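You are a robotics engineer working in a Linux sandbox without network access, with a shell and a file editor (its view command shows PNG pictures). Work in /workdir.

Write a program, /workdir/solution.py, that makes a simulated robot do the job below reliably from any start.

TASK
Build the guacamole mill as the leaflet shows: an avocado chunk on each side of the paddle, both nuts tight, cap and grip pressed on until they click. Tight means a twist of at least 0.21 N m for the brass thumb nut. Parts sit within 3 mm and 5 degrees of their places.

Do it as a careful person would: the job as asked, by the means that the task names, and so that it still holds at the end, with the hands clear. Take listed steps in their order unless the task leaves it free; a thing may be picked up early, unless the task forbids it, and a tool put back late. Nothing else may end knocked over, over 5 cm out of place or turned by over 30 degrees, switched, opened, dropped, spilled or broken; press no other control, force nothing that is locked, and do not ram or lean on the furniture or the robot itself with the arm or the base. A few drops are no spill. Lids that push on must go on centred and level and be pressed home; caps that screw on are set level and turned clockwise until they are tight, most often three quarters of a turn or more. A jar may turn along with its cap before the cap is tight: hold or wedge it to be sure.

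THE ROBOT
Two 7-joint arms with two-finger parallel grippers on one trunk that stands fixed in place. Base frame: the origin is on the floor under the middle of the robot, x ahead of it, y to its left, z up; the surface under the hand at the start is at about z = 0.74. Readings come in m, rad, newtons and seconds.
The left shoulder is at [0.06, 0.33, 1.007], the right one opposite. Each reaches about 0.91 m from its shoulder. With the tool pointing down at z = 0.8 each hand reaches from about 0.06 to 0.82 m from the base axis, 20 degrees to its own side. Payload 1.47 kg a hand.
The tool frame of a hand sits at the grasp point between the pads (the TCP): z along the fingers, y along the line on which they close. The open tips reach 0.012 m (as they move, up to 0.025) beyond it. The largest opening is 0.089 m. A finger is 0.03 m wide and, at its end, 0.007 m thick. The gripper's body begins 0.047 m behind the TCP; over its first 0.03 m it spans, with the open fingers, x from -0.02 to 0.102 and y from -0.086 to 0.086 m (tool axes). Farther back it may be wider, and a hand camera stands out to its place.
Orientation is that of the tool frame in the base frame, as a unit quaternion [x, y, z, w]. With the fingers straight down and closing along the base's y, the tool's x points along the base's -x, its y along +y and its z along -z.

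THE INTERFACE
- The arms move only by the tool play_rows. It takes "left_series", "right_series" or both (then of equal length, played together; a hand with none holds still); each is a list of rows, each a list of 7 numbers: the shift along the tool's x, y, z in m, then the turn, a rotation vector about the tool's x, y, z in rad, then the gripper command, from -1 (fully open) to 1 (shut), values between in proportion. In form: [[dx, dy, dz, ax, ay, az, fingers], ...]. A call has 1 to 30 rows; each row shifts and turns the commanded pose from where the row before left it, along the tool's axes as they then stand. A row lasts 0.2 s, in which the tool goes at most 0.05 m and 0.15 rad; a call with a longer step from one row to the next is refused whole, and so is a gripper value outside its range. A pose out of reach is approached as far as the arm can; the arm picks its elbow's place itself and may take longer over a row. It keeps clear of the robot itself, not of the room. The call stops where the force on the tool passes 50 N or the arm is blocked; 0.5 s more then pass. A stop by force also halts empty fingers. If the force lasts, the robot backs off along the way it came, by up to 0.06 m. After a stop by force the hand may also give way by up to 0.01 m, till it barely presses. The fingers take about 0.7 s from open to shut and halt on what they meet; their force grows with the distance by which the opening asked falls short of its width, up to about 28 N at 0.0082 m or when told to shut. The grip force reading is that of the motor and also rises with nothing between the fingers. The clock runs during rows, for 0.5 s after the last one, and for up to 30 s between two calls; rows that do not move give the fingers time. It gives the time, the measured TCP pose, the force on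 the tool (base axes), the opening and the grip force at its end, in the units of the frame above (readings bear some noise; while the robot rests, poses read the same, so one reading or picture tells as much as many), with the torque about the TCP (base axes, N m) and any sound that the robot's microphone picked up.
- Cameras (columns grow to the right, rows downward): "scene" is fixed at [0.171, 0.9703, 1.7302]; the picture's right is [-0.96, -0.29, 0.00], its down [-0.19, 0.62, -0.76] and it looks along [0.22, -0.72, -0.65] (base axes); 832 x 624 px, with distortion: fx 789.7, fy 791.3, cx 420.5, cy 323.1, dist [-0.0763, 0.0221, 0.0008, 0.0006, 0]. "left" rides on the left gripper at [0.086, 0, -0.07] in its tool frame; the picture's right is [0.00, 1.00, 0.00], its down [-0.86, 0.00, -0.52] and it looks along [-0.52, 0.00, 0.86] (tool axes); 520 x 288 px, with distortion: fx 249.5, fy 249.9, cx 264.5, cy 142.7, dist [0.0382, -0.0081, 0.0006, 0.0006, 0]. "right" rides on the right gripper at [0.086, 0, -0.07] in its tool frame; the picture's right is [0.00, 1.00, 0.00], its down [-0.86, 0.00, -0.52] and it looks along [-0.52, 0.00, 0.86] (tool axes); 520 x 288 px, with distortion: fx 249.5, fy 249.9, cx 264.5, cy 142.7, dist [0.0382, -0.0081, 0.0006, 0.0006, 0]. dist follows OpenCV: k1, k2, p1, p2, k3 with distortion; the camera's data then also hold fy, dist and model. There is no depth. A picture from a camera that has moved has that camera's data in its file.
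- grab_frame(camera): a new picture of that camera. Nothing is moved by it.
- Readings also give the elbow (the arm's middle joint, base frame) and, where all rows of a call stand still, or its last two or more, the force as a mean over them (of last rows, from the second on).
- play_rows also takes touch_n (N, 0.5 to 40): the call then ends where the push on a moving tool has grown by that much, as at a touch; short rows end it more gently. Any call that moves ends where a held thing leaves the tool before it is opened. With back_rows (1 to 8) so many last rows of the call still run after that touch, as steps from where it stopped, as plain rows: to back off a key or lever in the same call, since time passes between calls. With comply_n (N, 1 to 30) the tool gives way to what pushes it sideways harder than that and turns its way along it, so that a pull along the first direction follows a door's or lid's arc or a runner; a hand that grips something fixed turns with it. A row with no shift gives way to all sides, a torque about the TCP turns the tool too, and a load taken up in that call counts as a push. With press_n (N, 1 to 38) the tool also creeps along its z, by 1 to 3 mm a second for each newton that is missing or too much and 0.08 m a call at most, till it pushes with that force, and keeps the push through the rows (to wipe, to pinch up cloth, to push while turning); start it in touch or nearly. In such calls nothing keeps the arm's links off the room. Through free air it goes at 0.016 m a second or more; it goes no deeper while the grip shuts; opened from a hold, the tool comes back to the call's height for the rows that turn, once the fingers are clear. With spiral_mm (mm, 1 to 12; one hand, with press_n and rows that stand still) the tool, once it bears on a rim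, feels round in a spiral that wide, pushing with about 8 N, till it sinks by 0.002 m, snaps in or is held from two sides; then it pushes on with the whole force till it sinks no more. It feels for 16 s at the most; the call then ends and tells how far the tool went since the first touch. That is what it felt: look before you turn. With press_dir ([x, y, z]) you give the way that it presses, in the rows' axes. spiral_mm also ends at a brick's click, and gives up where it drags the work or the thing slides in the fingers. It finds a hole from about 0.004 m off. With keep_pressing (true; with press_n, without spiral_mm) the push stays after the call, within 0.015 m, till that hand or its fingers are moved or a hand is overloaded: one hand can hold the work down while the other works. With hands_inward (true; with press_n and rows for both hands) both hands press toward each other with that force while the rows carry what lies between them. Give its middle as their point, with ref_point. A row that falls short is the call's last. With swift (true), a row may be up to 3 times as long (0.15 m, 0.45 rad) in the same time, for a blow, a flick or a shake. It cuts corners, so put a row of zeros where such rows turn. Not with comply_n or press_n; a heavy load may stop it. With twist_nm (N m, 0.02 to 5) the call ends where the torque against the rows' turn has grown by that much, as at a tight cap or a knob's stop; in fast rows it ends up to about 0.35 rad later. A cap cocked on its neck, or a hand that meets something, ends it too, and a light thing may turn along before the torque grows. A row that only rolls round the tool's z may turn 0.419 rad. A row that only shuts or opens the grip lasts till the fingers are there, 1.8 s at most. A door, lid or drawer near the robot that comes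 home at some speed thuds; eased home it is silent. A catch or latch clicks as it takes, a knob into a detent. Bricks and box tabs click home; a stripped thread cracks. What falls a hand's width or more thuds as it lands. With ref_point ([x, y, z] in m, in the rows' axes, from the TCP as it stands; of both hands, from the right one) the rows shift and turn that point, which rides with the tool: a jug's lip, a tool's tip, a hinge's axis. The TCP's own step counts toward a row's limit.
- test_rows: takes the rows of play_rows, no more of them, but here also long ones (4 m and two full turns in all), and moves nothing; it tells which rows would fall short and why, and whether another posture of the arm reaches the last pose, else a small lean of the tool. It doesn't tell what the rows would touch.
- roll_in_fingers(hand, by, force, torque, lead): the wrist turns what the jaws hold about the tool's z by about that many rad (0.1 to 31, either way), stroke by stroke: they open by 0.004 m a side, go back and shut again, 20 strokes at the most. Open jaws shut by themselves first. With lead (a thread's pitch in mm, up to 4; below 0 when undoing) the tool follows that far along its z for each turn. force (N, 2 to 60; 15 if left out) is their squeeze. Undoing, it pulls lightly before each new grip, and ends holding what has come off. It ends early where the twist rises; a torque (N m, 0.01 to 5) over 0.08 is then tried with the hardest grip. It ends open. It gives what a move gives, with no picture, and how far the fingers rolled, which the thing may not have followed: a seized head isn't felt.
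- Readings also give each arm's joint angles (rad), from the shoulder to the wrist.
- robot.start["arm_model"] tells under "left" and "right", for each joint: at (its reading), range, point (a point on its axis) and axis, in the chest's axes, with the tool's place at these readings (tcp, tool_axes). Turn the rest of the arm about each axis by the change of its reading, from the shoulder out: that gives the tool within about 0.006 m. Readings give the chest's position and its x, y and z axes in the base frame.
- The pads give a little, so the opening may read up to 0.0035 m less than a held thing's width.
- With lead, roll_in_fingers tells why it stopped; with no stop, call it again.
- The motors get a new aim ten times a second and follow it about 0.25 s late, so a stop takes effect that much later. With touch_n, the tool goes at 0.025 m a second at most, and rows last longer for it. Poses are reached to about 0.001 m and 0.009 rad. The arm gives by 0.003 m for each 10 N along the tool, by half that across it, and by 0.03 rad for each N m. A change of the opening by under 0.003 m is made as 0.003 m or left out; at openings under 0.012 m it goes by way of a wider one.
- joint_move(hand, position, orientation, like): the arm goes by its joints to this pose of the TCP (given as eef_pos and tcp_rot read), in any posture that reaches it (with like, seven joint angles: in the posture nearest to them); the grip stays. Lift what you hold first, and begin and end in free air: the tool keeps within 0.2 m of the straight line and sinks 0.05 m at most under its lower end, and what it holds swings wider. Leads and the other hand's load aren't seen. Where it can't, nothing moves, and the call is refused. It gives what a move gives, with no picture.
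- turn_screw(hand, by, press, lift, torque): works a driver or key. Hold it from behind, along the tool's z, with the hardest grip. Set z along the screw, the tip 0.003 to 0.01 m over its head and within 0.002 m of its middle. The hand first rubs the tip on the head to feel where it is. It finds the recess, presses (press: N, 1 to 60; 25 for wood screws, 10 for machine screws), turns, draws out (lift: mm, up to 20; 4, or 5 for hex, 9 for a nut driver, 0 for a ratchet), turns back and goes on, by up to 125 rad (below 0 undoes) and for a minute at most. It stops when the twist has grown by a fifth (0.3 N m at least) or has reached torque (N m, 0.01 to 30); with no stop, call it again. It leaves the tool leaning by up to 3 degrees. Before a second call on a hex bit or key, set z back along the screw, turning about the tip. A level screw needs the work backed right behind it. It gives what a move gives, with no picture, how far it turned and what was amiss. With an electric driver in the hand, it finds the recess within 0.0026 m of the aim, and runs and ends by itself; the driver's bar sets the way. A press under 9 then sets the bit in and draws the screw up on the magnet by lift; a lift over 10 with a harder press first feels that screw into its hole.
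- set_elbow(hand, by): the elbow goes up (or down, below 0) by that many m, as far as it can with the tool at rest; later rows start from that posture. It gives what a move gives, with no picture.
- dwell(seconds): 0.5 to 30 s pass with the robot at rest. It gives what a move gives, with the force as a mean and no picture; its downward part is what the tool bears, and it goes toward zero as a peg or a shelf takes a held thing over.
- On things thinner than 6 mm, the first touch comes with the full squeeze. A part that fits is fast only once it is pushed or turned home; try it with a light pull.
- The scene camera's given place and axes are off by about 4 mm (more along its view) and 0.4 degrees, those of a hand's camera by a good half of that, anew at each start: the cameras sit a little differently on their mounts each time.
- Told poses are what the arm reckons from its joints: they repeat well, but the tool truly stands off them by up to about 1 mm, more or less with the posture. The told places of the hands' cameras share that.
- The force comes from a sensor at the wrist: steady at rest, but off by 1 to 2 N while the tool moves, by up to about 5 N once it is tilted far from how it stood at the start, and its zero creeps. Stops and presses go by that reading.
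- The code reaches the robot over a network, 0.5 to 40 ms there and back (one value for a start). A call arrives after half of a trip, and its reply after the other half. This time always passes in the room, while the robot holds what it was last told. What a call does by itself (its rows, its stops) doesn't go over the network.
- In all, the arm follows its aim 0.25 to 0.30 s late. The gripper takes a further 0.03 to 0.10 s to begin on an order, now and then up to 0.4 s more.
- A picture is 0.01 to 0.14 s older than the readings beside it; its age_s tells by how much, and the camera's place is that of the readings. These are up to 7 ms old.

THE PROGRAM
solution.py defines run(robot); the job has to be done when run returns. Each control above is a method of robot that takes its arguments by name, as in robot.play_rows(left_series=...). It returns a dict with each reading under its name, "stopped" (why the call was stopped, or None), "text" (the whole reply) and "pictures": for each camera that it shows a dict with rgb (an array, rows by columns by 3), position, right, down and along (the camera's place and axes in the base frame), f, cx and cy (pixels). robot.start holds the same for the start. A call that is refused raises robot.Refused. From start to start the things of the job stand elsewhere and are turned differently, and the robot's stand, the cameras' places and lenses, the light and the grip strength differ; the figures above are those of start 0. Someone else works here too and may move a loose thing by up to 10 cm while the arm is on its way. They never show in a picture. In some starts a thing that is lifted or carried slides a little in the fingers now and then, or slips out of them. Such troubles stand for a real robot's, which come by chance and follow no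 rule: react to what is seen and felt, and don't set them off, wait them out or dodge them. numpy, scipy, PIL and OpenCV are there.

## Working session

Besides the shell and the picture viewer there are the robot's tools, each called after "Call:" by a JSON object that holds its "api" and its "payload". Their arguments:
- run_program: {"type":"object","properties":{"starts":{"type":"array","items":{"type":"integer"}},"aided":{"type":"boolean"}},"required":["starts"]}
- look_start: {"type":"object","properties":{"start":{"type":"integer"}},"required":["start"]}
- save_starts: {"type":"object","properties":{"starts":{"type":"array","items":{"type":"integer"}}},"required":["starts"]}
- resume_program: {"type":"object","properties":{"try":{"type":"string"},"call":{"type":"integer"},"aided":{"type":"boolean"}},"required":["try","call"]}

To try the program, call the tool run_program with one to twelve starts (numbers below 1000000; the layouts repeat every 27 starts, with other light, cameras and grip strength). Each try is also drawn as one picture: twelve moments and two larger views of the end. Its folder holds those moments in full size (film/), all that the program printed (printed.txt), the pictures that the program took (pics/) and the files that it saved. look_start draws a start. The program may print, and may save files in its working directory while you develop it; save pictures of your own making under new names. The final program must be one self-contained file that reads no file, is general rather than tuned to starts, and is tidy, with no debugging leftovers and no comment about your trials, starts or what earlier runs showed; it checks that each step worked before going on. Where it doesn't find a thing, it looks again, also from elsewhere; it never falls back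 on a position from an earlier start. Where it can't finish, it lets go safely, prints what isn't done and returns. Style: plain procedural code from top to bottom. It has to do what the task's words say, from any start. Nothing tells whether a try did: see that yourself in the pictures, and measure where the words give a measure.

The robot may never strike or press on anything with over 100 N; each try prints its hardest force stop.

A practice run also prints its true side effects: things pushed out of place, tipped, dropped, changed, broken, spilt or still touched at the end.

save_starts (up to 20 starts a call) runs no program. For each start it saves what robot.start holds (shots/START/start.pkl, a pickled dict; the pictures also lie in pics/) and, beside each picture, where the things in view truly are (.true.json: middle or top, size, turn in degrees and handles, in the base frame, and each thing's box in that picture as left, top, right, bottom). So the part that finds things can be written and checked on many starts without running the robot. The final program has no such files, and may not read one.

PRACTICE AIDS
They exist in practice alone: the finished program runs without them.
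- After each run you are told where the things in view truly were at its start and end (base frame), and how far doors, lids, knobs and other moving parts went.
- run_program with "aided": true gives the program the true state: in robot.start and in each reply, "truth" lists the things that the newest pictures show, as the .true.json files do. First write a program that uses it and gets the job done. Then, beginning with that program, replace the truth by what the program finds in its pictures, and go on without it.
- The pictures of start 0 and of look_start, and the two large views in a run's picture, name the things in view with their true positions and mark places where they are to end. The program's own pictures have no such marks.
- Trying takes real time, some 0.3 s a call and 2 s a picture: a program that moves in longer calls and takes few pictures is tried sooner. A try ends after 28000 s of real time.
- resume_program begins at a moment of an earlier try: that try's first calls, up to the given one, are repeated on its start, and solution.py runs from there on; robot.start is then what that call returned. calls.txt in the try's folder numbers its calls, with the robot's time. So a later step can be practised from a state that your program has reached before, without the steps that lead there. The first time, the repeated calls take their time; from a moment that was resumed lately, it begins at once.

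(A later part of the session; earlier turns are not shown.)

Call:
{"api": "run_program", "payload": {"starts": [271,272,274,276,277,278,279,280,283,285,286,287], "aided": true}}

```text
start 271: the program ran to its end; ended at 1486 s after 699 calls; force stops 0; side effects: none; picture: runs/031_start271/film.png
truly, at the start (base frame, m): mill base middle [0.564, -0.042, 0.852], turned -91.0 degrees; little blue bowl middle [0.586, -0.262, 0.78], turned -91.0 degrees; long spacer middle [0.652, -0.375, 0.789], turned 166.0 degrees; short spacer middle [0.379, -0.291, 0.782], turned -165.0 degrees; short spacer middle [0.481, -0.309, 0.782], turned -48.0 degrees; hopper deck middle [0.588, 0.248, 0.767], turned -91.0 degrees; steel hopper middle [0.418, 0.31, 0.785], turned -91.0 degrees; sieve disc middle [0.416, 0.165, 0.761], turned -91.0 degrees; mashing paddle middle [0.474, -0.386, 0.816], turned -91.0 degrees; peeled avocado chunk middle [0.468, -0.241, 0.766], turned -91.0 degrees; peeled avocado chunk middle [0.398, -0.24, 0.766], turned -91.0 degrees; bearing bridge middle [0.444, -0.041, 0.768], turned -91.0 degrees; black crank middle [0.38, 0.029, 0.777], turned -91.0 degrees; brass thumb nut middle [0.326, -0.333, 0.752], turned 25.0 degrees; brass thumb nut middle [0.558, -0.404, 0.759], turned -177.0 degrees; brass shaft cap middle [0.343, -0.034, 0.761], turned 102.0 degrees
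truly, at the end (base frame, m): mill base middle [0.547, -0.032, 0.852], turned -81.0 degrees; little blue bowl middle [0.546, -0.032, 0.802], turned -5.0 degrees; long spacer middle [0.561, -0.123, 0.811], turned -165.0 degrees; short spacer middle [0.561, -0.123, 0.891], turned -131.0 degrees; short spacer middle [0.533, 0.059, 0.891], turned 21.0 degrees; hopper deck middle [0.546, -0.032, 0.855], turned 99.0 degrees; steel hopper middle [0.545, -0.032, 0.876], turned -90.0 degrees; sieve disc middle [0.545, -0.032, 0.856], turned -78.0 degrees; mashing paddle middle [0.545, -0.033, 0.914], turned -83.0 degrees; peeled avocado chunk middle [0.574, -0.027, 0.864], turned -74.0 degrees; peeled avocado chunk middle [0.512, -0.029, 0.864], turned 84.0 degrees; bearing bridge middle [0.546, -0.032, 0.928], turned -81.0 degrees; black crank middle [0.55, -0.066, 0.97], turned -83.0 degrees; brass thumb nut middle [0.561, -0.122, 0.942], turned 34.0 degrees; brass thumb nut middle [0.533, 0.059, 0.942], turned -38.0 degrees; brass shaft cap middle [0.546, -0.034, 0.977], turned 126.0 degrees
Setback: the bridge does not sit in the fingers as it should.
The mill is built.

start 272: the program ran to its end; ended at 1631 s after 782 calls; force stops 0; side effects: none; picture: runs/031_start272/film.png
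truly, at the start (base frame, m): mill base middle [0.515, 0.0, 0.852], turned -90.0 degrees; little blue bowl middle [0.54, -0.22, 0.78], turned -90.0 degrees; long spacer middle [0.642, -0.238, 0.777], turned -129.0 degrees; short spacer middle [0.585, -0.476, 0.749], turned 0.0 degrees; long spacer middle [0.671, -0.417, 0.749], turned -86.0 degrees; short spacer middle [0.306, -0.198, 0.782], turned -137.0 degrees; hopper deck middle [0.535, 0.29, 0.767], turned -90.0 degrees; steel hopper middle [0.365, 0.35, 0.785], turned -90.0 degrees; sieve disc middle [0.365, 0.205, 0.761], turned -90.0 degrees; mashing paddle middle [0.43, -0.345, 0.816], turned -90.0 degrees; peeled avocado chunk middle [0.422, -0.2, 0.766], turned -90.0 degrees; peeled avocado chunk middle [0.352, -0.2, 0.766], turned -90.0 degrees; bearing bridge middle [0.395, 0.0, 0.768], turned -90.0 degrees; black crank middle [0.33, 0.069, 0.777], turned -90.0 degrees; brass thumb nut middle [0.567, -0.349, 0.759], turned -42.0 degrees; brass thumb nut middle [0.381, -0.396, 0.759], turned -23.0 degrees
truly, at the end (base frame, m): mill base middle [0.515, 0.0, 0.852], turned -90.0 degrees; little blue bowl middle [0.515, -0.001, 0.802], turned -63.0 degrees; short spacer middle [0.516, -0.092, 0.891], turned 175.0 degrees; short spacer middle [0.515, 0.091, 0.891], turned -115.0 degrees; hopper deck middle [0.516, -0.001, 0.855], turned -90.0 degrees; steel hopper middle [0.516, -0.002, 0.876], turned -101.0 degrees; sieve disc middle [0.517, -0.002, 0.856], turned -98.0 degrees; mashing paddle middle [0.516, -0.002, 0.914], turned -89.0 degrees; peeled avocado chunk middle [0.489, -0.003, 0.864], turned 91.0 degrees; peeled avocado chunk middle [0.545, -0.001, 0.864], turned -91.0 degrees; bearing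 bridge middle [0.515, -0.001, 0.928], turned 90.0 degrees; black crank middle [0.517, -0.034, 0.971], turned -89.0 degrees; brass thumb nut middle [0.515, 0.092, 0.942], turned -44.0 degrees; brass thumb nut middle [0.516, -0.092, 0.942], turned 124.0 degrees; brass shaft cap middle [0.516, -0.002, 0.977], turned -166.0 degrees; green crank grip middle [0.517, -0.065, 0.983], turned -41.0 degrees
Setback: the bowl is no longer where it was.
Setback: the right hand was stopped in row 8 (right hand): the held thing left the tool; the commanded pose is now the measured one.
Setback: there is no place to look from.
Setback: the bridge does not go into its place.
The mill is built.

start 274: the program ran to its end; ended at 1462 s after 666 calls; force stops 0; side effects: none; picture: runs/031_start274/film.png
truly, at the start (base frame, m): mill base middle [0.465, 0.0, 0.852], turned -90.0 degrees; little blue bowl middle [0.499, -0.225, 0.78], turned 171.0 degrees; long spacer middle [0.608, -0.086, 0.755], turned 77.0 degrees; short spacer middle [0.562, -0.345, 0.782], turned -66.0 degrees; long spacer middle [0.315, -0.42, 0.789], turned 37.0 degrees; short spacer middle [0.517, -0.473, 0.749], turned -177.0 degrees; hopper deck middle [0.485, 0.29, 0.767], turned -90.0 degrees; steel hopper middle [0.282, 0.384, 0.785], turned 52.0 degrees; sieve disc middle [0.282, 0.202, 0.761], turned -104.0 degrees; mashing paddle middle [0.38, -0.345, 0.816], turned -90.0 degrees; peeled avocado chunk middle [0.372, -0.2, 0.766], turned -90.0 degrees; peeled avocado chunk middle [0.302, -0.2, 0.766], turned -90.0 degrees; bearing bridge middle [0.345, 0.0, 0.768], turned -90.0 degrees; black crank middle [0.28, 0.069, 0.777], turned -90.0 degrees; brass thumb nut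 middle [0.253, -0.279, 0.759], turned -150.0 degrees; brass thumb nut middle [0.444, -0.405, 0.759], turned -118.0 degrees
truly, at the end (base frame, m): mill base middle [0.465, 0.0, 0.852], turned -90.0 degrees; little blue bowl middle [0.463, 0.0, 0.802], turned -158.0 degrees; long spacer middle [0.465, 0.092, 0.811], turned -24.0 degrees; short spacer middle [0.464, 0.092, 0.891], turned -22.0 degrees; hopper deck middle [0.465, 0.0, 0.855], turned -90.0 degrees; steel hopper middle [0.465, -0.001, 0.876], turned -7.0 degrees; sieve disc middle [0.466, -0.001, 0.856], turned -113.0 degrees; peeled avocado chunk middle [0.437, -0.002, 0.864], turned 90.0 degrees; peeled avocado chunk middle [0.494, 0.0, 0.864], turned -89.0 degrees; bearing bridge middle [0.465, 0.0, 0.928], turned -89.0 degrees; black crank middle [0.466, -0.033, 0.971], turned -88.0 degrees; brass thumb nut middle [0.465, 0.092, 0.942], turned -94.0 degrees; brass thumb nut middle [0.465, -0.092, 0.942], turned 47.0 degrees; brass shaft cap middle [0.465, -0.001, 0.977], turned 121.0 degrees; green crank grip middle [0.467, -0.064, 0.983], turned -164.0 degrees
The mill is built.

start 276: the program ran to its end; ended at 1430 s after 664 calls; force stops 0; side effects: none; picture: runs/031_start276/film.png
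truly, at the start (base frame, m): mill base middle [0.459, -0.153, 0.852], turned -91.0 degrees; little blue bowl middle [0.481, -0.373, 0.78], turned -91.0 degrees; long spacer middle [0.578, -0.222, 0.777], turned -138.0 degrees; short spacer middle [0.38, -0.57, 0.782], turned 115.0 degrees; long spacer middle [0.511, -0.498, 0.789], turned 63.0 degrees; short spacer middle [0.323, -0.511, 0.782], turned -170.0 degrees; hopper deck middle [0.482, 0.137, 0.767], turned -91.0 degrees; steel hopper middle [0.305, 0.263, 0.785], turned 130.0 degrees; sieve disc middle [0.256, 0.058, 0.761], turned 97.0 degrees; mashing paddle middle [0.37, -0.497, 0.816], turned -91.0 degrees; peeled avocado chunk middle [0.363, -0.352, 0.766], turned -91.0 degrees; peeled avocado chunk middle [0.293, -0.351, 0.766], turned -91.0 degrees; bearing bridge middle [0.339, -0.151, 0.768], turned -91.0 degrees; black crank middle [0.275, -0.082, 0.777], turned -91.0 degrees; brass thumb nut middle [0.325, -0.44, 0.759], turned -111.0 degrees; brass thumb nut middle [0.444, -0.582, 0.759], turned -123.0 degrees
truly, at the end (base frame, m): mill base middle [0.459, -0.153, 0.852], turned -90.0 degrees; little blue bowl middle [0.457, -0.152, 0.802], turned 12.0 degrees; short spacer middle [0.458, -0.245, 0.891], turned 161.0 degrees; long spacer middle [0.459, -0.062, 0.811], turned 148.0 degrees; short spacer middle [0.46, -0.061, 0.891], turned -68.0 degrees; hopper deck middle [0.46, -0.153, 0.855], turned -90.0 degrees; steel hopper middle [0.46, -0.154, 0.876], turned 112.0 degrees; sieve disc middle [0.46, -0.154, 0.856], turned 112.0 degrees; mashing paddle middle [0.46, -0.154, 0.914], turned -91.0 degrees; peeled avocado chunk middle [0.432, -0.155, 0.864], turned 90.0 degrees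; peeled avocado chunk middle [0.489, -0.154, 0.864], turned -90.0 degrees; bearing bridge middle [0.46, -0.154, 0.928], turned -90.0 degrees; black crank middle [0.46, -0.187, 0.97], turned -90.0 degrees; brass thumb nut middle [0.459, -0.061, 0.942], turned -15.0 degrees; brass thumb nut middle [0.459, -0.245, 0.942], turned -109.0 degrees; brass shaft cap middle [0.46, -0.155, 0.977], turned 134.0 degrees
The mill is built.

start 277: the program ran to its end; ended at 1643 s after 785 calls; force stops 0; side effects: none; picture: runs/031_start277/film.png
truly, at the start (base frame, m): mill base middle [0.615, -0.05, 0.852], turned -90.0 degrees; little blue bowl middle [0.64, -0.27, 0.78], turned -90.0 degrees; long spacer middle [0.749, -0.305, 0.777], turned -47.0 degrees; short spacer middle [0.423, -0.432, 0.782], turned -33.0 degrees; long spacer middle [0.7, -0.46, 0.789], turned -161.0 degrees; short spacer middle [0.636, -0.459, 0.782], turned 44.0 degrees; hopper deck middle [0.635, 0.24, 0.767], turned -90.0 degrees; steel hopper middle [0.431, 0.337, 0.785], turned -98.0 degrees; sieve disc middle [0.423, 0.155, 0.761], turned -77.0 degrees; mashing paddle middle [0.53, -0.395, 0.816], turned -90.0 degrees; peeled avocado chunk middle [0.522, -0.25, 0.766], turned -90.0 degrees; peeled avocado chunk middle [0.452, -0.25, 0.766], turned -90.0 degrees; bearing bridge middle [0.495, -0.05, 0.768], turned -90.0 degrees; black crank middle [0.43, 0.019, 0.777], turned -90.0 degrees; brass thumb nut middle [0.449, -0.339, 0.759], turned -19.0 degrees; brass thumb nut middle [0.38, -0.329, 0.749], turned 80.0 degrees
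truly, at the end (base frame, m): mill base middle [0.615, -0.05, 0.852], turned -90.0 degrees; little blue bowl middle [0.617, -0.051, 0.802], turned -33.0 degrees; short spacer middle [0.615, -0.143, 0.891], turned -3.0 degrees; long spacer middle [0.615, 0.041, 0.811], turned -103.0 degrees; short spacer middle [0.615, 0.041, 0.891], turned 100.0 degrees; hopper deck middle [0.615, -0.051, 0.855], turned -90.0 degrees; steel hopper middle [0.616, -0.051, 0.876], turned -152.0 degrees; sieve disc middle [0.617, -0.052, 0.856], turned -87.0 degrees; mashing paddle middle [0.616, -0.052, 0.914], turned -89.0 degrees; peeled avocado chunk middle [0.588, -0.052, 0.864], turned 91.0 degrees; peeled avocado chunk middle [0.643, -0.051, 0.864], turned -90.0 degrees; bearing bridge middle [0.615, -0.051, 0.928], turned -90.0 degrees; black crank middle [0.616, -0.084, 0.971], turned -89.0 degrees; brass thumb nut middle [0.615, 0.042, 0.942], turned 47.0 degrees; brass thumb nut middle [0.615, -0.142, 0.942], turned 56.0 degrees; brass shaft cap middle [0.616, -0.052, 0.977], turned 121.0 degrees
Setback: the left hand was stopped in row 4 (left hand): the held thing left the tool; the commanded pose is now the measured one.
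Setback: the bridge does not find its way in.
The mill is built.

start 278: the program ran to its end; ended at 1428 s after 684 calls; force stops 0; side effects: none; picture: runs/031_start278/film.png
truly, at the start (base frame, m): mill base middle [0.565, -0.05, 0.852], turned -90.0 degrees; little blue bowl middle [0.59, -0.27, 0.78], turned -90.0 degrees; long spacer middle [0.584, -0.363, 0.789], turned -129.0 degrees; short spacer middle [0.536, -0.409, 0.782], turned 162.0 degrees; long spacer middle [0.33, -0.343, 0.777], turned 141.0 degrees; short spacer middle [0.702, -0.462, 0.749], turned 93.0 degrees; hopper deck middle [0.585, 0.24, 0.767], turned -90.0 degrees; steel hopper middle [0.388, 0.319, 0.785], turned 71.0 degrees; sieve disc middle [0.415, 0.155, 0.761], turned -90.0 degrees; mashing paddle middle [0.48, -0.395, 0.816], turned -90.0 degrees; peeled avocado chunk middle [0.472, -0.25, 0.766], turned -90.0 degrees; peeled avocado chunk middle [0.402, -0.25, 0.766], turned -90.0 degrees; bearing bridge middle [0.445, -0.05, 0.768], turned -90.0 degrees; black crank middle [0.38, 0.019, 0.777], turned -90.0 degrees; brass thumb nut middle [0.406, -0.411, 0.759], turned 172.0 degrees; brass thumb nut middle [0.353, -0.469, 0.759], turned 115.0 degrees
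truly, at the end (base frame, m): mill base middle [0.565, -0.05, 0.852], turned -90.0 degrees; little blue bowl middle [0.567, -0.05, 0.802], turned -16.0 degrees; long spacer middle [0.564, 0.042, 0.811], turned 167.0 degrees; short spacer middle [0.565, 0.042, 0.891], turned 157.0 degrees; hopper deck middle [0.566, -0.05, 0.855], turned -90.0 degrees; steel hopper middle [0.566, -0.051, 0.876], turned 53.0 degrees; mashing paddle middle [0.566, -0.051, 0.914], turned -90.0 degrees; bearing bridge middle [0.566, -0.051, 0.928], turned -90.0 degrees; black crank middle [0.566, -0.083, 0.971], turned -90.0 degrees; brass thumb nut middle [0.564, 0.042, 0.942], turned -154.0 degrees; brass shaft cap middle [0.566, -0.051, 0.977], turned 138.0 degrees; green crank grip middle [0.315, -0.166, 0.753], turned -180.0 degrees
Setback: the fingers did not close on the cap as they should.
Setback: there is no way to move the grip aside.
Setback: there is no way to move the grip aside.
Setback: there is no way to move the grip aside.
Setback: there is no way to move the grip aside.
Setback: there is no way to move the grip aside.
Setback: there is no way to move the grip aside.
Setback: there is no way to move the grip aside.
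Not done: grip.

start 279: the program ran to its end; ended at 1416 s after 663 calls; force stops 0; side effects: none; picture: runs/031_start279/film.png
truly, at the start (base frame, m): mill base middle [0.563, -0.063, 0.852], turned -90.0 degrees; little blue bowl middle [0.589, -0.283, 0.78], turned -90.0 degrees; long spacer middle [0.694, -0.34, 0.777], turned 161.0 degrees; short spacer middle [0.454, -0.489, 0.782], turned 40.0 degrees; long spacer middle [0.655, -0.434, 0.789], turned 71.0 degrees; short spacer middle [0.543, -0.377, 0.782], turned 153.0 degrees; hopper deck middle [0.582, 0.227, 0.767], turned -90.0 degrees; steel hopper middle [0.381, 0.355, 0.785], turned 147.0 degrees; sieve disc middle [0.391, 0.146, 0.761], turned 12.0 degrees; mashing paddle middle [0.48, -0.409, 0.816], turned -90.0 degrees; peeled avocado chunk middle [0.471, -0.264, 0.766], turned -90.0 degrees; peeled avocado chunk middle [0.401, -0.264, 0.766], turned -90.0 degrees; bearing bridge middle [0.443, -0.064, 0.768], turned -90.0 degrees; black crank middle [0.378, 0.005, 0.777], turned -90.0 degrees; brass thumb nut middle [0.343, -0.455, 0.759], turned -94.0 degrees; brass thumb nut middle [0.356, -0.334, 0.759], turned 148.0 degrees
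truly, at the end (base frame, m): mill base middle [0.561, -0.063, 0.852], turned -89.0 degrees; little blue bowl middle [0.563, -0.063, 0.802], turned -10.0 degrees; short spacer middle [0.563, -0.155, 0.891], turned 52.0 degrees; short spacer middle [0.559, 0.029, 0.891], turned -141.0 degrees; hopper deck middle [0.561, -0.064, 0.855], turned -89.0 degrees; steel hopper middle [0.561, -0.065, 0.876], turned 133.0 degrees; sieve disc middle [0.561, -0.065, 0.856], turned -4.0 degrees; mashing paddle middle [0.561, -0.065, 0.914], turned -90.0 degrees; peeled avocado chunk middle [0.589, -0.064, 0.864], turned -89.0 degrees; peeled avocado chunk middle [0.532, -0.066, 0.864], turned 92.0 degrees; bearing bridge middle [0.561, -0.064, 0.928], turned 91.0 degrees; black crank middle [0.562, -0.096, 0.971], turned -90.0 degrees; brass thumb nut middle [0.563, -0.155, 0.942], turned 20.0 degrees; brass thumb nut middle [0.559, 0.029, 0.942], turned -64.0 degrees; brass shaft cap middle [0.562, -0.064, 0.977], turned -60.0 degrees; green crank grip middle [0.562, -0.127, 0.984], turned -32.0 degrees
Setback: the left hand was stopped in row 4 (left hand): the held thing left the tool; the commanded pose is now the measured one.
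The mill is built.

start 280: the program ran to its end; ended at 1602 s after 748 calls; force stops 0; side effects: none; picture: runs/031_start280/film.png
truly, at the start (base frame, m): mill base middle [0.613, -0.1, 0.852], turned -89.0 degrees; little blue bowl middle [0.661, -0.302, 0.78], turned 13.0 degrees; long spacer middle [0.72, -0.416, 0.789], turned 176.0 degrees; short spacer middle [0.523, -0.355, 0.782], turned -6.0 degrees; long spacer middle [0.601, -0.463, 0.789], turned 8.0 degrees; short spacer middle [0.41, -0.387, 0.782], turned 1.0 degrees; hopper deck middle [0.627, 0.19, 0.767], turned -89.0 degrees; steel hopper middle [0.452, 0.267, 0.785], turned 177.0 degrees; sieve disc middle [0.459, 0.101, 0.761], turned -89.0 degrees; mashing paddle middle [0.536, -0.447, 0.816], turned -89.0 degrees; peeled avocado chunk middle [0.524, -0.302, 0.766], turned -89.0 degrees; peeled avocado chunk middle [0.454, -0.304, 0.766], turned -89.0 degrees; bearing bridge middle [0.493, -0.103, 0.768], turned -89.0 degrees; black crank middle [0.427, -0.035, 0.777], turned -89.0 degrees; brass thumb nut middle [0.431, -0.497, 0.759], turned 14.0 degrees; brass thumb nut middle [0.481, -0.439, 0.759], turned 54.0 degrees
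truly, at the end (base frame, m): mill base middle [0.614, -0.1, 0.852], turned -89.0 degrees; little blue bowl middle [0.612, -0.099, 0.802], turned 104.0 degrees; short spacer middle [0.612, -0.008, 0.891], turned 24.0 degrees; short spacer middle [0.616, -0.192, 0.891], turned 19.0 degrees; hopper deck middle [0.613, -0.1, 0.855], turned -89.0 degrees; steel hopper middle [0.613, -0.099, 0.876], turned 150.0 degrees; sieve disc middle [0.613, -0.097, 0.856], turned -114.0 degrees; mashing paddle middle [0.613, -0.1, 0.914], turned -84.0 degrees; peeled avocado chunk middle [0.586, -0.097, 0.864], turned 91.0 degrees; bearing bridge middle [0.614, -0.1, 0.928], turned -89.0 degrees; black crank middle [0.614, -0.133, 0.97], turned -88.0 degrees; brass thumb nut middle [0.612, -0.008, 0.942], turned 167.0 degrees; brass thumb nut middle [0.616, -0.192, 0.942], turned 122.0 degrees; brass shaft cap middle [0.613, -0.102, 0.977], turned 77.0 degrees; green crank grip middle [0.615, -0.165, 0.981], turned -71.0 degrees
Setback: there is no room to set the chunk down as it is held.
Setback: no clear route for the right hand.
The mill is built.

start 283: the program ran to its end; ended at 1812 s after 825 calls; force stops 0; side effects: none; picture: runs/031_start283/film.png
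truly, at the start (base frame, m): mill base middle [0.515, 0.0, 0.852], turned -90.0 degrees; little blue bowl middle [0.54, -0.22, 0.78], turned -90.0 degrees; long spacer middle [0.593, -0.327, 0.789], turned -39.0 degrees; short spacer middle [0.483, -0.427, 0.782], turned -166.0 degrees; long spacer middle [0.33, -0.314, 0.789], turned -144.0 degrees; short spacer middle [0.315, -0.254, 0.782], turned 44.0 degrees; hopper deck middle [0.535, 0.29, 0.767], turned -90.0 degrees; steel hopper middle [0.347, 0.415, 0.785], turned -46.0 degrees; sieve disc middle [0.329, 0.206, 0.761], turned -107.0 degrees; mashing paddle middle [0.43, -0.345, 0.816], turned -90.0 degrees; peeled avocado chunk middle [0.422, -0.2, 0.766], turned -90.0 degrees; peeled avocado chunk middle [0.352, -0.2, 0.766], turned -90.0 degrees; bearing bridge middle [0.395, 0.0, 0.768], turned -90.0 degrees; black crank middle [0.33, 0.069, 0.777], turned -90.0 degrees; brass thumb nut middle [0.282, -0.408, 0.753], turned -121.0 degrees; brass thumb nut middle [0.34, -0.402, 0.759], turned 34.0 degrees
truly, at the end (base frame, m): mill base middle [0.515, 0.0, 0.852], turned -90.0 degrees; little blue bowl middle [0.514, 0.001, 0.802], turned -28.0 degrees; short spacer middle [0.515, 0.093, 0.891], turned -123.0 degrees; long spacer middle [0.514, 0.093, 0.811], turned -126.0 degrees; short spacer middle [0.515, -0.091, 0.891], turned 69.0 degrees; hopper deck middle [0.515, 0.001, 0.855], turned -90.0 degrees; steel hopper middle [0.516, 0.0, 0.876], turned -62.0 degrees; sieve disc middle [0.516, 0.0, 0.856], turned -106.0 degrees; mashing paddle middle [0.516, 0.0, 0.914], turned -89.0 degrees; peeled avocado chunk middle [0.545, 0.0, 0.864], turned -89.0 degrees; peeled avocado chunk middle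 [0.488, 0.0, 0.864], turned 91.0 degrees; bearing bridge middle [0.516, 0.001, 0.928], turned 90.0 degrees; black crank middle [0.517, -0.032, 0.971], turned -89.0 degrees; brass thumb nut middle [0.515, -0.092, 0.942], turned -27.0 degrees; brass thumb nut middle [0.515, 0.092, 0.942], turned -177.0 degrees; brass shaft cap middle [0.516, 0.0, 0.977], turned -77.0 degrees
Setback: the bowl is no longer where it was.
Setback: there is no room to set the chunk down as it is held.
Setback: the right hand was stopped in row 30 (right hand): the held thing left the tool; the commanded pose is now the measured one.
The mill is built.

start 285: the program ran to its end; ended at 2071 s after 974 calls; force stops 0; side effects: none; picture: runs/031_start285/film.png
truly, at the start (base frame, m): mill base middle [0.465, 0.05, 0.852], turned -90.0 degrees; little blue bowl middle [0.49, -0.17, 0.78], turned -90.0 degrees; long spacer middle [0.589, -0.201, 0.777], turned -130.0 degrees; short spacer middle [0.479, -0.412, 0.749], turned 170.0 degrees; long spacer middle [0.46, -0.28, 0.789], turned -90.0 degrees; short spacer middle [0.306, -0.373, 0.782], turned -162.0 degrees; hopper deck middle [0.485, 0.34, 0.767], turned -90.0 degrees; steel hopper middle [0.306, 0.425, 0.785], turned -142.0 degrees; sieve disc middle [0.264, 0.244, 0.761], turned 82.0 degrees; mashing paddle middle [0.38, -0.295, 0.816], turned -90.0 degrees; peeled avocado chunk middle [0.371, -0.15, 0.766], turned -90.0 degrees; peeled avocado chunk middle [0.301, -0.15, 0.766], turned -90.0 degrees; bearing bridge middle [0.345, 0.05, 0.768], turned -90.0 degrees; black crank middle [0.28, 0.119, 0.777], turned -90.0 degrees; brass thumb nut middle [0.376, -0.375, 0.759], turned 28.0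 degrees; brass thumb nut middle [0.304, -0.21, 0.759], turned -5.0 degrees
truly, at the end (base frame, m): mill base middle [0.465, 0.05, 0.852], turned -90.0 degrees; little blue bowl middle [0.467, 0.051, 0.802], turned -29.0 degrees; short spacer middle [0.465, -0.043, 0.891], turned -113.0 degrees; short spacer middle [0.465, 0.142, 0.891], turned -98.0 degrees; hopper deck middle [0.466, 0.05, 0.855], turned 90.0 degrees; steel hopper middle [0.467, 0.05, 0.876], turned 156.0 degrees; sieve disc middle [0.466, 0.05, 0.856], turned 50.0 degrees; mashing paddle middle [0.466, 0.049, 0.914], turned -91.0 degrees; peeled avocado chunk middle [0.495, 0.051, 0.864], turned -87.0 degrees; peeled avocado chunk middle [0.437, 0.05, 0.864], turned 95.0 degrees; bearing bridge middle [0.466, 0.049, 0.928], turned -90.0 degrees; black crank middle [0.466, 0.016, 0.97], turned -90.0 degrees; brass thumb nut middle [0.465, -0.042, 0.942], turned -134.0 degrees; brass thumb nut middle [0.465, 0.142, 0.942], turned 33.0 degrees; brass shaft cap middle [0.467, 0.047, 0.977], turned 35.0 degrees; green crank grip middle [0.667, -0.169, 0.752], turned 77.0 degrees
Setback: the fingers did not close on the cap as they should.
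Setback: there is no way to move the cap aside.
Setback: the right hand was stopped in row 4 (right hand): the held thing left the tool; the commanded pose is now the measured one.
Setback: there is no room to set the chunk down as it is held.
Setback: the chunk does not go into its place.
Setback: the right hand was stopped in row 4 (right hand): the held thing left the tool; the commanded pose is now the measured one.
Setback: the right hand was stopped in row 4 (right hand): the held thing left the tool; the commanded pose is now the measured one.
Setback: the left hand was stopped in row 3 (left hand): the held thing left the tool; the commanded pose is now the measured one.
dev time limit ['grip']

start 286: the program ran to its end; ended at 1949 s after 941 calls; force stops 0; side effects: none; picture: runs/031_start286/film.png
truly, at the start (base frame, m): mill base middle [0.565, -0.05, 0.852], turned -90.0 degrees; little blue bowl middle [0.59, -0.27, 0.78], turned -90.0 degrees; long spacer middle [0.682, -0.194, 0.777], turned -6.0 degrees; short spacer middle [0.356, -0.346, 0.782], turned -46.0 degrees; long spacer middle [0.525, -0.369, 0.789], turned 159.0 degrees; short spacer middle [0.514, -0.518, 0.749], turned 177.0 degrees; hopper deck middle [0.585, 0.24, 0.767], turned -90.0 degrees; steel hopper middle [0.415, 0.3, 0.785], turned -90.0 degrees; sieve disc middle [0.415, 0.155, 0.761], turned -90.0 degrees; mashing paddle middle [0.48, -0.395, 0.816], turned -90.0 degrees; peeled avocado chunk middle [0.472, -0.25, 0.766], turned -90.0 degrees; peeled avocado chunk middle [0.402, -0.25, 0.766], turned -90.0 degrees; bearing bridge middle [0.445, -0.05, 0.768], turned -90.0 degrees; black crank middle [0.38, 0.019, 0.777], turned -90.0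 degrees; brass thumb nut middle [0.679, -0.434, 0.752], turned -143.0 degrees; brass thumb nut middle [0.372, -0.446, 0.759], turned 138.0 degrees
truly, at the end (base frame, m): mill base middle [0.566, -0.05, 0.852], turned -90.0 degrees; little blue bowl middle [0.568, -0.051, 0.802], turned -15.0 degrees; short spacer middle [0.566, 0.042, 0.891], turned -29.0 degrees; long spacer middle [0.567, 0.042, 0.811], turned -153.0 degrees; hopper deck middle [0.566, -0.051, 0.855], turned 90.0 degrees; steel hopper middle [0.566, -0.052, 0.876], turned -108.0 degrees; mashing paddle middle [0.567, -0.051, 0.914], turned -89.0 degrees; peeled avocado chunk middle [0.596, -0.05, 0.864], turned -90.0 degrees; peeled avocado chunk middle [0.54, -0.053, 0.864], turned 91.0 degrees; bearing bridge middle [0.567, -0.051, 0.928], turned -90.0 degrees; black crank middle [0.568, -0.084, 0.97], turned -88.0 degrees; brass thumb nut middle [0.566, 0.042, 0.942], turned -158.0 degrees; brass shaft cap middle [0.567, -0.052, 0.977], turned -133.0 degrees
Setback: the bridge does not go into its place.
Setback: the bridge does not find its way in.
Setback: the bridge does not sit in the fingers as it should.
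The mill is built.

start 287: the program ran to its end; ended at 1844 s after 724 calls; force stops 0; side effects: none; picture: runs/031_start287/film.png
truly, at the start (base frame, m): mill base middle [0.615, -0.05, 0.852], turned -90.0 degrees; little blue bowl middle [0.658, -0.282, 0.78], turned 7.0 degrees; long spacer middle [0.626, -0.385, 0.789], turned -179.0 degrees; short spacer middle [0.519, -0.516, 0.749], turned 0.0 degrees; long spacer middle [0.439, -0.306, 0.789], turned -129.0 degrees; short spacer middle [0.446, -0.445, 0.782], turned -44.0 degrees; hopper deck middle [0.635, 0.24, 0.767], turned -90.0 degrees; steel hopper middle [0.436, 0.336, 0.785], turned -19.0 degrees; sieve disc middle [0.465, 0.155, 0.761], turned -90.0 degrees; mashing paddle middle [0.53, -0.395, 0.816], turned -90.0 degrees; peeled avocado chunk middle [0.522, -0.25, 0.766], turned -90.0 degrees; peeled avocado chunk middle [0.452, -0.25, 0.766], turned -90.0 degrees; bearing bridge middle [0.495, -0.05, 0.768], turned -90.0 degrees; black crank middle [0.43, 0.019, 0.777], turned -90.0 degrees; brass thumb nut middle [0.685, -0.488, 0.752], turned 67.0 degrees; brass thumb nut middle [0.393, -0.472, 0.759], turned 76.0 degrees
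truly, at the end (base frame, m): mill base middle [0.614, -0.049, 0.852], turned -89.0 degrees; little blue bowl middle [0.613, -0.048, 0.802], turned 94.0 degrees; long spacer middle [0.616, -0.142, 0.811], turned -139.0 degrees; short spacer middle [0.612, 0.043, 0.891], turned 159.0 degrees; long spacer middle [0.613, 0.042, 0.811], turned -64.0 degrees; short spacer middle [0.616, -0.141, 0.891], turned 5.0 degrees; hopper deck middle [0.615, -0.049, 0.855], turned -89.0 degrees; steel hopper middle [0.614, -0.049, 0.876], turned -34.0 degrees; mashing paddle middle [0.615, -0.05, 0.914], turned -89.0 degrees; peeled avocado chunk middle [0.585, -0.049, 0.864], turned 92.0 degrees; peeled avocado chunk middle [0.643, -0.049, 0.864], turned -89.0 degrees; bearing bridge middle [0.614, -0.049, 0.928], turned -89.0 degrees; black crank middle [0.616, -0.083, 0.97], turned -89.0 degrees; brass thumb nut middle [0.616, -0.141, 0.942], turned 6.0 degrees; brass thumb nut middle [0.613, 0.043, 0.942], turned -34.0 degrees; brass shaft cap middle [0.615, -0.051, 0.977], turned -138.0 degrees
Setback: the right hand was stopped in row 6 (right hand): the held thing left the tool; the commanded pose is now the measured one.
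Setback: no clear route for the right hand.
Setback: the right hand was stopped in row 4 (right hand): the held thing left the tool; the commanded pose is now the measured one.
Setback: the right hand was stopped in row 4 (right hand): the held thing left the tool; the commanded pose is now the measured one.
Setback: no clear route for the left hand.
Setback: no clear route for the left hand.
Setback: no clear route for the left hand.
Setback: no clear route for the left hand.
Setback: no clear route for the left hand.
Setback: no clear route for the left hand.
Setback: no clear route for the left hand.
Setback: no clear route for the left hand.
Not done: grip.
```

```bash
cd /workdir; cat /tmp/dryA.txt | cut -c1-420; grep -n "SETBACK" runs/031_*/log.txt | sed 's/runs.031_start//; s/.log.txt//; s/(right hand)//; s/; the commanded.*//' | cut -c1-150; ls runs/031_start271 | grep -v "^v\|^ck"
```

```text
19:0 102s lon:r1.3@60 lon:r1.3@60 bow:r0.9 >bri:l5.8 dec:l1.2 hop:l0.8 sie:l2.6 pad:r0.5 chu:r5.6@9 chu:r6.3@9 sho:r1.0@60 sho:r1.0@60 bri:l3.2 nut:r2.0 nut:r2.2 cra:r1.1 cap:r2.5 >gri:r8.8 gri:l6.3 The mill is built.
20:0 202s lon:r1.3@60 lon:r1.3@60 bow:r0.9 >bri:r2.5 dec:l1.1 hop:l0.8 sie:l2.6 pad:r0.5 chu:r5.6@9 chu:r6.3@9 sho:r4.3 sho:r3.0 bri:r1.0 nut:r2.1 >nut:r8.9 nut:r2.1 cra:r1.2 >cap:r17.9 >cap:l3.3@5 cap:l2.3 gri:r6.6 The mill is built.
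21:0 107s (no hopper) lon:r1.3@60 lon:r1.3@60 bow:r0.9 >bri:r2.9 dec:l1.2 hop:r0.8 sie:l2.6 pad:r0.5 chu:r5.7@9 chu:r5.3@5 sho:r2.4@60 sho:r1.0@60 bri:r1.0 nut:r2.8 nut:r2.2 cra:r1.1 cap:r2.6 gri:r0.8 The mill is built.
22:0 135s (weak hopper) lon:r1.3@60 lon:r3.2 bow:r0.9 >bri:r4.7 dec:l1.1 hop:l0.8 sie:r3.6 pad:r0.5 chu:r6.2@9 chu:r6.8@9 sho:r1.0@60 sho:r3.3 bri:r0.8 nut:r2.1 nut:r2.2 cra:r1.5 
   !!32 there is no way to move the cap aside. advance/put_in/set_aside
   
   !!33 there is no way to move the cap aside. advance/put_in/set_aside
   
   !!34 there is no way to move the cap aside. advance/put_in/set_aside
   
   !!35 there is no way to move the cap aside. advance/put_in/set_aside
   GIVEN UP
23:0 134s lon:r1.3@60 lon:r1.3@60 bow:r0.9 >bri:r5.1 dec:l1.8 hop:l0.8 sie:l2.6 pad:r0.5 chu:r5.6@9 chu:r7.1@9 sho:r1.0@60 sho:r1.0@60 bri:r0.8 nut:r2.1 nut:r2.1 cra:r2.9 cap:r2.5 gri:r0.8 The mill is built.
24:0 107s (no hopper) lon:r1.3@60 lon:r1.3@60 bow:r0.9 >bri:r2.9 dec:l1.2 hop:r0.8 sie:l2.6 pad:r0.5 chu:r5.7@9 chu:r6.3@9 sho:r1.0@60 sho:r1.0@60 bri:r1.0 nut:r2.0 nut:r2.1 cra:r1.3 cap:r2.4 gri:r0.7 The mill is built.
25:0 172s lon:r1.3@60 lon:r2.8@60 bow:r0.9 >cap:r0.9 >bri:r5.4 dec:l1.2 hop:l0.8 sie:l2.6 pad:r0.5 chu:r6.3@9 chu:r8.6@16 sho:r1.0@60 sho:r2.9 bri:r1.6 nut:r2.1 nut:r2.3 cra:r1.2 cap:r2.4 gri:l4.9 The mill is built.
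22:0 143s lon:r1.3@60 lon:r2.8 bow:r1.0 >bri:r5.0 dec:l5.0 hop:l0.8 sie:r3.6 pad:r0.5 chu:r5.6@9 chu:r7.1@9 sho:r1.0@60 sho:r3.4 bri:r0.8 nut:r2.3 nut:r2.1 cra:r1.0 
   !!32 there is no way to move the cap aside. advance/put_in/set_aside
   
   !!33 there is no way to move the cap aside. advance/put_in/set_aside
   
   !!34 there is no way to move the cap aside. advance/put_in/set_aside
   
   !!35 there is no way to move the cap aside. advance/put_in/set_aside
   GIVEN UP
24:0 111s lon:r1.3@60 lon:r3.8 bow:r0.9 >bri:r2.8 dec:l1.2 hop:l0.8 sie:l2.6 pad:r0.5 chu:r5.7@9 chu:r6.3@9 sho:r1.0@60 sho:r1.0@60 bri:r1.0 nut:r2.0 nut:r2.1 cra:r1.3 cap:r2.4 gri:r0.7 The mill is built.
19:1 163s lon:r1.3@60 lon:r1.3@60 bow:r0.9 >bri:l6.0 dec:l1.2 hop:l0.8 sie:l2.6 [shove base [10 64]] pad:r0.5 chu:r5.7@9 [shove chunk [ 33 -42]] chu:r7.0@9 sho:r1.0@60 sho:r1.0@60 bri:l1.5 nut:r2.0 [shove nut [44 31]] nut:r2.1 cra:r1.1 cap:r2.4 >gri:r8.1 gri:r3.4 The mill is built.
20:1 160s lon:r1.3@60 lon:r1.3@60 bow:r0.9 >bri:r2.4 [shove deck [-26  56]] dec:l2.4 [shove hopper [ 15 -57]] hop:l0.8 sie:l2.6 pad:r0.5 chu:r5.6@9 chu:r6.3@9 sho:r4.5 sho:r3.0 bri:r1.0 [shove base [ 39 -51]] nut:r2.1 >nut:r8.3 nut:r2.2 cra:r1.4 >cap:r17.9 >cap:r4.8@9 cap:r3.5 gri:r6.5 The mill is built.
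21:1 143s (no hopper) lon:r1.3@60 lon:r1.3@60 bow:r0.9 >bri:r2.7 [shove deck [-31  85]] dec:l1.2 hop:r0.8 [shove sieve [12 51]] sie:l2.6 pad:r0.5 chu:r5.7@9 chu:r5.3@5 [shove base [59 62]] sho:r2.5@60 sho:r2.4@60 bri:r1.0 nut:r2.8 >nut:r0.8 >nut:r0.6 nut:l3.1 cra:r1.0 cap:l3.4 gri:r0.8 The mill is built.
22:1 141s (weak hopper) lon:r1.3@60 lon:r3.2 bow:r0.9 [shove base [  8 -95]] >bri:r4.8 >chu:r4.0 dec:r2.2 hop:l0.9 sie:r3.6 pad:r0.4 chu:r6.3@5 chu:r10.3@5 sho:r1.0@60 sho:r3.3 [shove base [-19  70]] bri:r1.6 [shove base [22 72]] nut:r2.1 nut:r2.2 cra:r1.6 
   !!33 there is no way to move the cap aside. advance/put_in/set_aside
   
   !!34 there is no way to move the cap aside. advance/put_in/set_aside
   
   !!35 there is no way to move the cap aside. advance/put_in/set_aside
   
   !!36 there is no way to move the cap aside. advance/put_in/set_aside
   GIVEN UP
23:1 102s [shove base [51  5]] lon:r1.3@60 lon:r1.3@60 bow:r0.9 dec:r3.0 hop:l0.8 sie:r3.6 pad:r0.5 chu:r5.6@9 chu:r6.4@9 [shove base [-47  18]] sho:r1.0@60 [shove base [ 33 -62]] sho:r1.0@60 bri:r0.9 nut:r2.0 nut:r2.1 cra:r2.9 cap:r2.5 gri:r0.7 The mill is built.
24:1 100s (no hopper) lon:r1.3@60 lon:r1.3@60 bow:r0.9 >bri:r2.7 dec:l1.2 hop:r0.8 sie:l2.6 pad:r0.5 chu:r5.7@9 chu:r6.3@9 sho:r1.0@60 sho:r1.0@60 [shove base [ -9 -90]] bri:r0.9 [shove base [  3 -80]] [shove base [-8 76]] nut:r2.0 nut:r2.1 cra:r1.5 cap:r2.5 gri:r0.7 The mill is built.
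25:1 342s lon:r1.3@60 lon:r2.8@60 [shove base [ 45 -21]] bow:r0.9 >cap:r1.0 dec:l1.2 hop:l0.8 sie:r3.6 [shove base [-8 71]] pad:r2.0 chu:r6.3@9 >chu:r1.7 >chu:l0.9 >chu:l0.6 >chu:l0.9 >chu:l0.6 >chu:l0.9 >chu:l0.6 [shove base [ -8 -85]] chu:r7.6@5 sho:r1.0@60 sho:r2.9@20 bri:r2.0 nut:r2.1 >nut:r1.2 >nut:r0.9 >nut:l0.9 >nut:r0.9 >nut:l0.9 >nut:r0.9 >nut:l0.9 >nut:r0.9 >nut:l0.9 >nut:r0.9 >nut:l0.9 >nut:r0.9 >nut:l0.9 
0:1 278s lon:r1.3@60 lon:r3.5@20 [shove base [66 36]] bow:r0.9 dec:r2.2 hop:l0.9 sie:r3.6 pad:r0.5 chu:r6.4@9 >chu:r0.8 >chu:r0.7 >chu:r0.9 >chu:r0.6 >chu:r0.9 >chu:r0.6 [shove chunk [61 26]] >chu:r0.8 >chu:r0.7 [shove base [ -7 -68]] chu:r7.8@16 sho:r1.0@60 sho:r3.1@20 bri:r0.9 nut:r2.2 >nut:r4.3 >nut:r0.9 >nut:l0.8 >nut:l0.6 >nut:l0.8 >nut:l0.6 >nut:l0.8 >nut:l0.6 >nut:l0.8 >nut:l0.6 >nut:l0.8 >nut:l0.6 >nut:l0.8 >
18:1 323s (weak hopper) lon:r10.0@60 lon:r3.9@60 bow:r0.9 >bri:r4.8 dec:l3.5 hop:l0.8 [shove base [51 43]] sie:l6.0 pad:r2.0 chu:r8.0@5 >chu:r1.1 [shove chunk [ 39 -43]] >chu:l0.7 >chu:l1.1 >chu:l0.6 >chu:l1.0 >chu:l0.6 >chu:l0.9 >chu:l0.7 >chu:l0.9 [shove chunk [55 56]] >chu:l1.3 >chu:l0.8 >chu:l1.0 >chu:l0.8 >chu:l1.0 >chu:l0.8 >chu:l1.0 >chu:l0.8 >chu:l1.0 Not done: chunk, short spacer, bridge, nut, crank, cap, gr
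26:1 190s [shove base [19 45]] lon:r1.3@60 [shove base [-10 -51]] lon:r2.6@20 bow:r0.9 >bri:r9.6 dec:l1.2 [shove base [ 35 -91]] hop:l0.9 sie:r3.6 pad:r0.4 >sho:r0.8 chu:r11.3@9 chu:r10.1 
   !!19 no clear route for the right hand. advance/put_in/carry_to/travel
   chu:r10.7 
   !!20 no clear route for the right hand. advance/put_in/carry_to/travel
   chu:r12.5@20 sho:r1.0@60 sho:r1.0@60 bri:r2.8 nut:r2.4 >nut:r16.6 >nut:r6.1@12 nut:r3.2 cra:r1.5 cap:r3.3 gri:r6.0 The mill is built.
5:1 111s lon:r1.3@60 lon:r1.3@60 bow:r1.0 >bri:r2.6 dec:l1.2 [shove base [  5 -77]] hop:l0.8 sie:l2.6 pad:r0.4 
   !!16 there is no way to move the chunk aside. advance/put_in/set_aside
   chu:r8.1@5 [shove base [ 8 78]] chu:r5.7@9 sho:r1.0@60 sho:r2.4@60 bri:r0.9 nut:r2.0 [shove base [ -5 -51]] >nut:r4.2 nut:r2.1 cra:r1.2 
   !!34 there is no way to move the cap aside. advance/put_in/set_aside
   
   !!35 there is no way to move the cap aside. advance/put_in/set_aside
   
   !!36 there is no way to move the cap aside. advance/put_in/set_aside
   GIVEN UP
5:1 113s lon:r1.3@60 lon:r1.3@60 bow:r1.0 >bri:r2.4 dec:l1.1 [shove base [  5 -77]] hop:l0.8 sie:l2.6 pad:r0.5 
   !!16 there is no way to move the chunk aside. advance/put_in/set_aside
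   chu:r8.1@5 [shove base [ 32 -64]] chu:r16.6@20 sho:r1.0@60 sho:r2.4@60 bri:r1.1 nut:r2.1 [shove base [ -7 -56]] >nut:r4.8 nut:r2.2 cra:r1.4 
   !!34 there is no way to move the cap aside. advance/put_in/set_aside
   
   !!35 there is no way to move the cap aside. advance/put_in/set_aside
   
   !!36 there is no way to move the cap aside. advance/put_in/set_aside
   GIVEN UP
5:1 147s (weak hopper) lon:r1.3@60 lon:r1.3@60 bow:r1.0 >bri:r3.0 dec:l1.2 [shove base [  5 -77]] hop:l0.8 sie:l2.6 pad:r0.5 
   !!16 there is no way to move the chunk aside. advance/put_in/set_aside
   chu:r8.1@5 [shove base [ 8 78]] chu:r5.7@9 sho:r1.0@60 sho:r2.4@60 bri:r0.9 nut:r2.0 [shove base [ -5 -51]] >nut:r5.7 nut:r2.1 cra:r1.2 >cap:r16.6 >cap:l5.8@9 cap:l2.3 >gri:r7.3 gri:r4.2 The mill is built.
3:1 100s (weak hopper) lon:r1.3@60 [shove base [30 53]] lon:r5.3@60 bow:r0.9 dec:l1.2 hop:l0.8 [shove base [-13 -93]] sie:l2.6 pad:r0.5 chu:r5.7@9 [shove base [ 19 -87]] >chu:r2.8 chu:l5.2@5 sho:r1.0@60 sho:r2.8 bri:r1.0 nut:r2.1 nut:r2.2 cra:r1.4 cap:r2.5 gri:r4.4 The mill is built.
12:1 0s Traceback (most recent call last):
  File "/workdir/dev/dry.py", line 110, in dry
    try: run(Dry(s))
         ~~~^^^^^^^^
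  File "/workdir/dev/75_job.py", line 146, in run
    ready = attempt(take_stock)
  File "/workdir/dev/75_job.py", line 133, in attempt
    action(*arguments)
    ~~~~~~^^^^^^^^^^^^
  File "/workdir/dev/dry.py", line 83, in take_stock
    scene(OPT['s'])
    ~~~~~^^^^^^^^^^
  File "/workdir/dev/dry.py", line 19, in scene
    if OPT.get('run'): return real_scene(OPT['run'])
                              ~~~~~~~~~~^^^^^^^^^^^^
  File "/workdir/dev/dry.py", line 10, in real_scene
    STATE['bench'],STATE['battens'],STATE['parts']=d['bench'],d['battens'],d['parts']
                                                              ~^^^^^^^^^^^
KeyError: 'battens'

271:643: 725.0 SETBACK the bridge does not sit in the fingers as it should 
272:155: 188.2 SETBACK the bowl is no longer where it was 
272:653: 798.1 SETBACK the right hand was stopped in row 8 : the held thing left the tool
272:658: 803.6 SETBACK there is no place to look from 
272:824: 981.7 SETBACK the bridge does not go into its place 
277:292: 360.4 SETBACK the left hand was stopped in row 4 (left hand): the held thing left the tool
277:774: 860.2 SETBACK the bridge does not find its way in 
278:873:1230.8 SETBACK the fingers did not close on the cap as they should 
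278:975:1337.4 SETBACK there is no way to move the grip aside 
278:997:1352.2 SETBACK there is no way to move the grip aside 
278:1019:1366.7 SETBACK there is no way to move the grip aside 
278:1042:1380.4 SETBACK there is no way to move the grip aside 
278:1064:1395.1 SETBACK there is no way to move the grip aside 
278:1086:1409.1 SETBACK there is no way to move the grip aside 
278:1108:1423.2 SETBACK there is no way to move the grip aside 
279:345: 427.2 SETBACK the left hand was stopped in row 4 (left hand): the held thing left the tool
280:532: 668.9 SETBACK there is no room to set the chunk down as it is held 
280:579: 724.4 SETBACK no clear route for the right hand 
283:148: 172.9 SETBACK the bowl is no longer where it was 
283:504: 644.8 SETBACK there is no room to set the chunk down as it is held 
283:904:1244.8 SETBACK the right hand was stopped in row 30 : the held thing left the tool
285:215: 272.2 SETBACK the fingers did not close on the cap as they should 
285:233: 303.8 SETBACK there is no way to move the cap aside 
285:259: 343.0 SETBACK the right hand was stopped in row 4 : the held thing left the tool
285:551: 713.7 SETBACK there is no room to set the chunk down as it is held 
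285:621: 811.1 SETBACK the chunk does not go into its place 
285:938:1186.3 SETBACK the right hand was stopped in row 4 : the held thing left the tool
285:1032:1268.2 SETBACK the right hand was stopped in row 4 : the held thing left the tool
285:1298:1848.6 SETBACK the left hand was stopped in row 3 (left hand): the held thing left the tool
286:767: 926.2 SETBACK the bridge does not go into its place 
286:928:1085.7 SETBACK the bridge does not find its way in 
286:980:1143.3 SETBACK the bridge does not sit in the fingers as it should 
287:211: 270.7 SETBACK the right hand was stopped in row 6 : the held thing left the tool
287:483: 588.5 SETBACK no clear route for the right hand 
287:841:1188.2 SETBACK the right hand was stopped in row 4 : the held thing left the tool
287:877:1220.0 SETBACK the right hand was stopped in row 4 : the held thing left the tool
287:1088:1593.6 SETBACK no clear route for the left hand 
287:1100:1631.7 SETBACK no clear route for the left hand 
287:1104:1631.7 SETBACK no clear route for the left hand 
287:1108:1631.7 SETBACK no clear route for the left hand 
287:1112:1631.7 SETBACK no clear route for the left hand 
287:1116:1631.7 SETBACK no clear route for the left hand 
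287:1120:1631.7 SETBACK no clear route for the left hand 
287:1124:1813.4 SETBACK no clear route for the left hand 
calls.txt
film
film.png
log.txt
pics
printed.txt
solution.py
```

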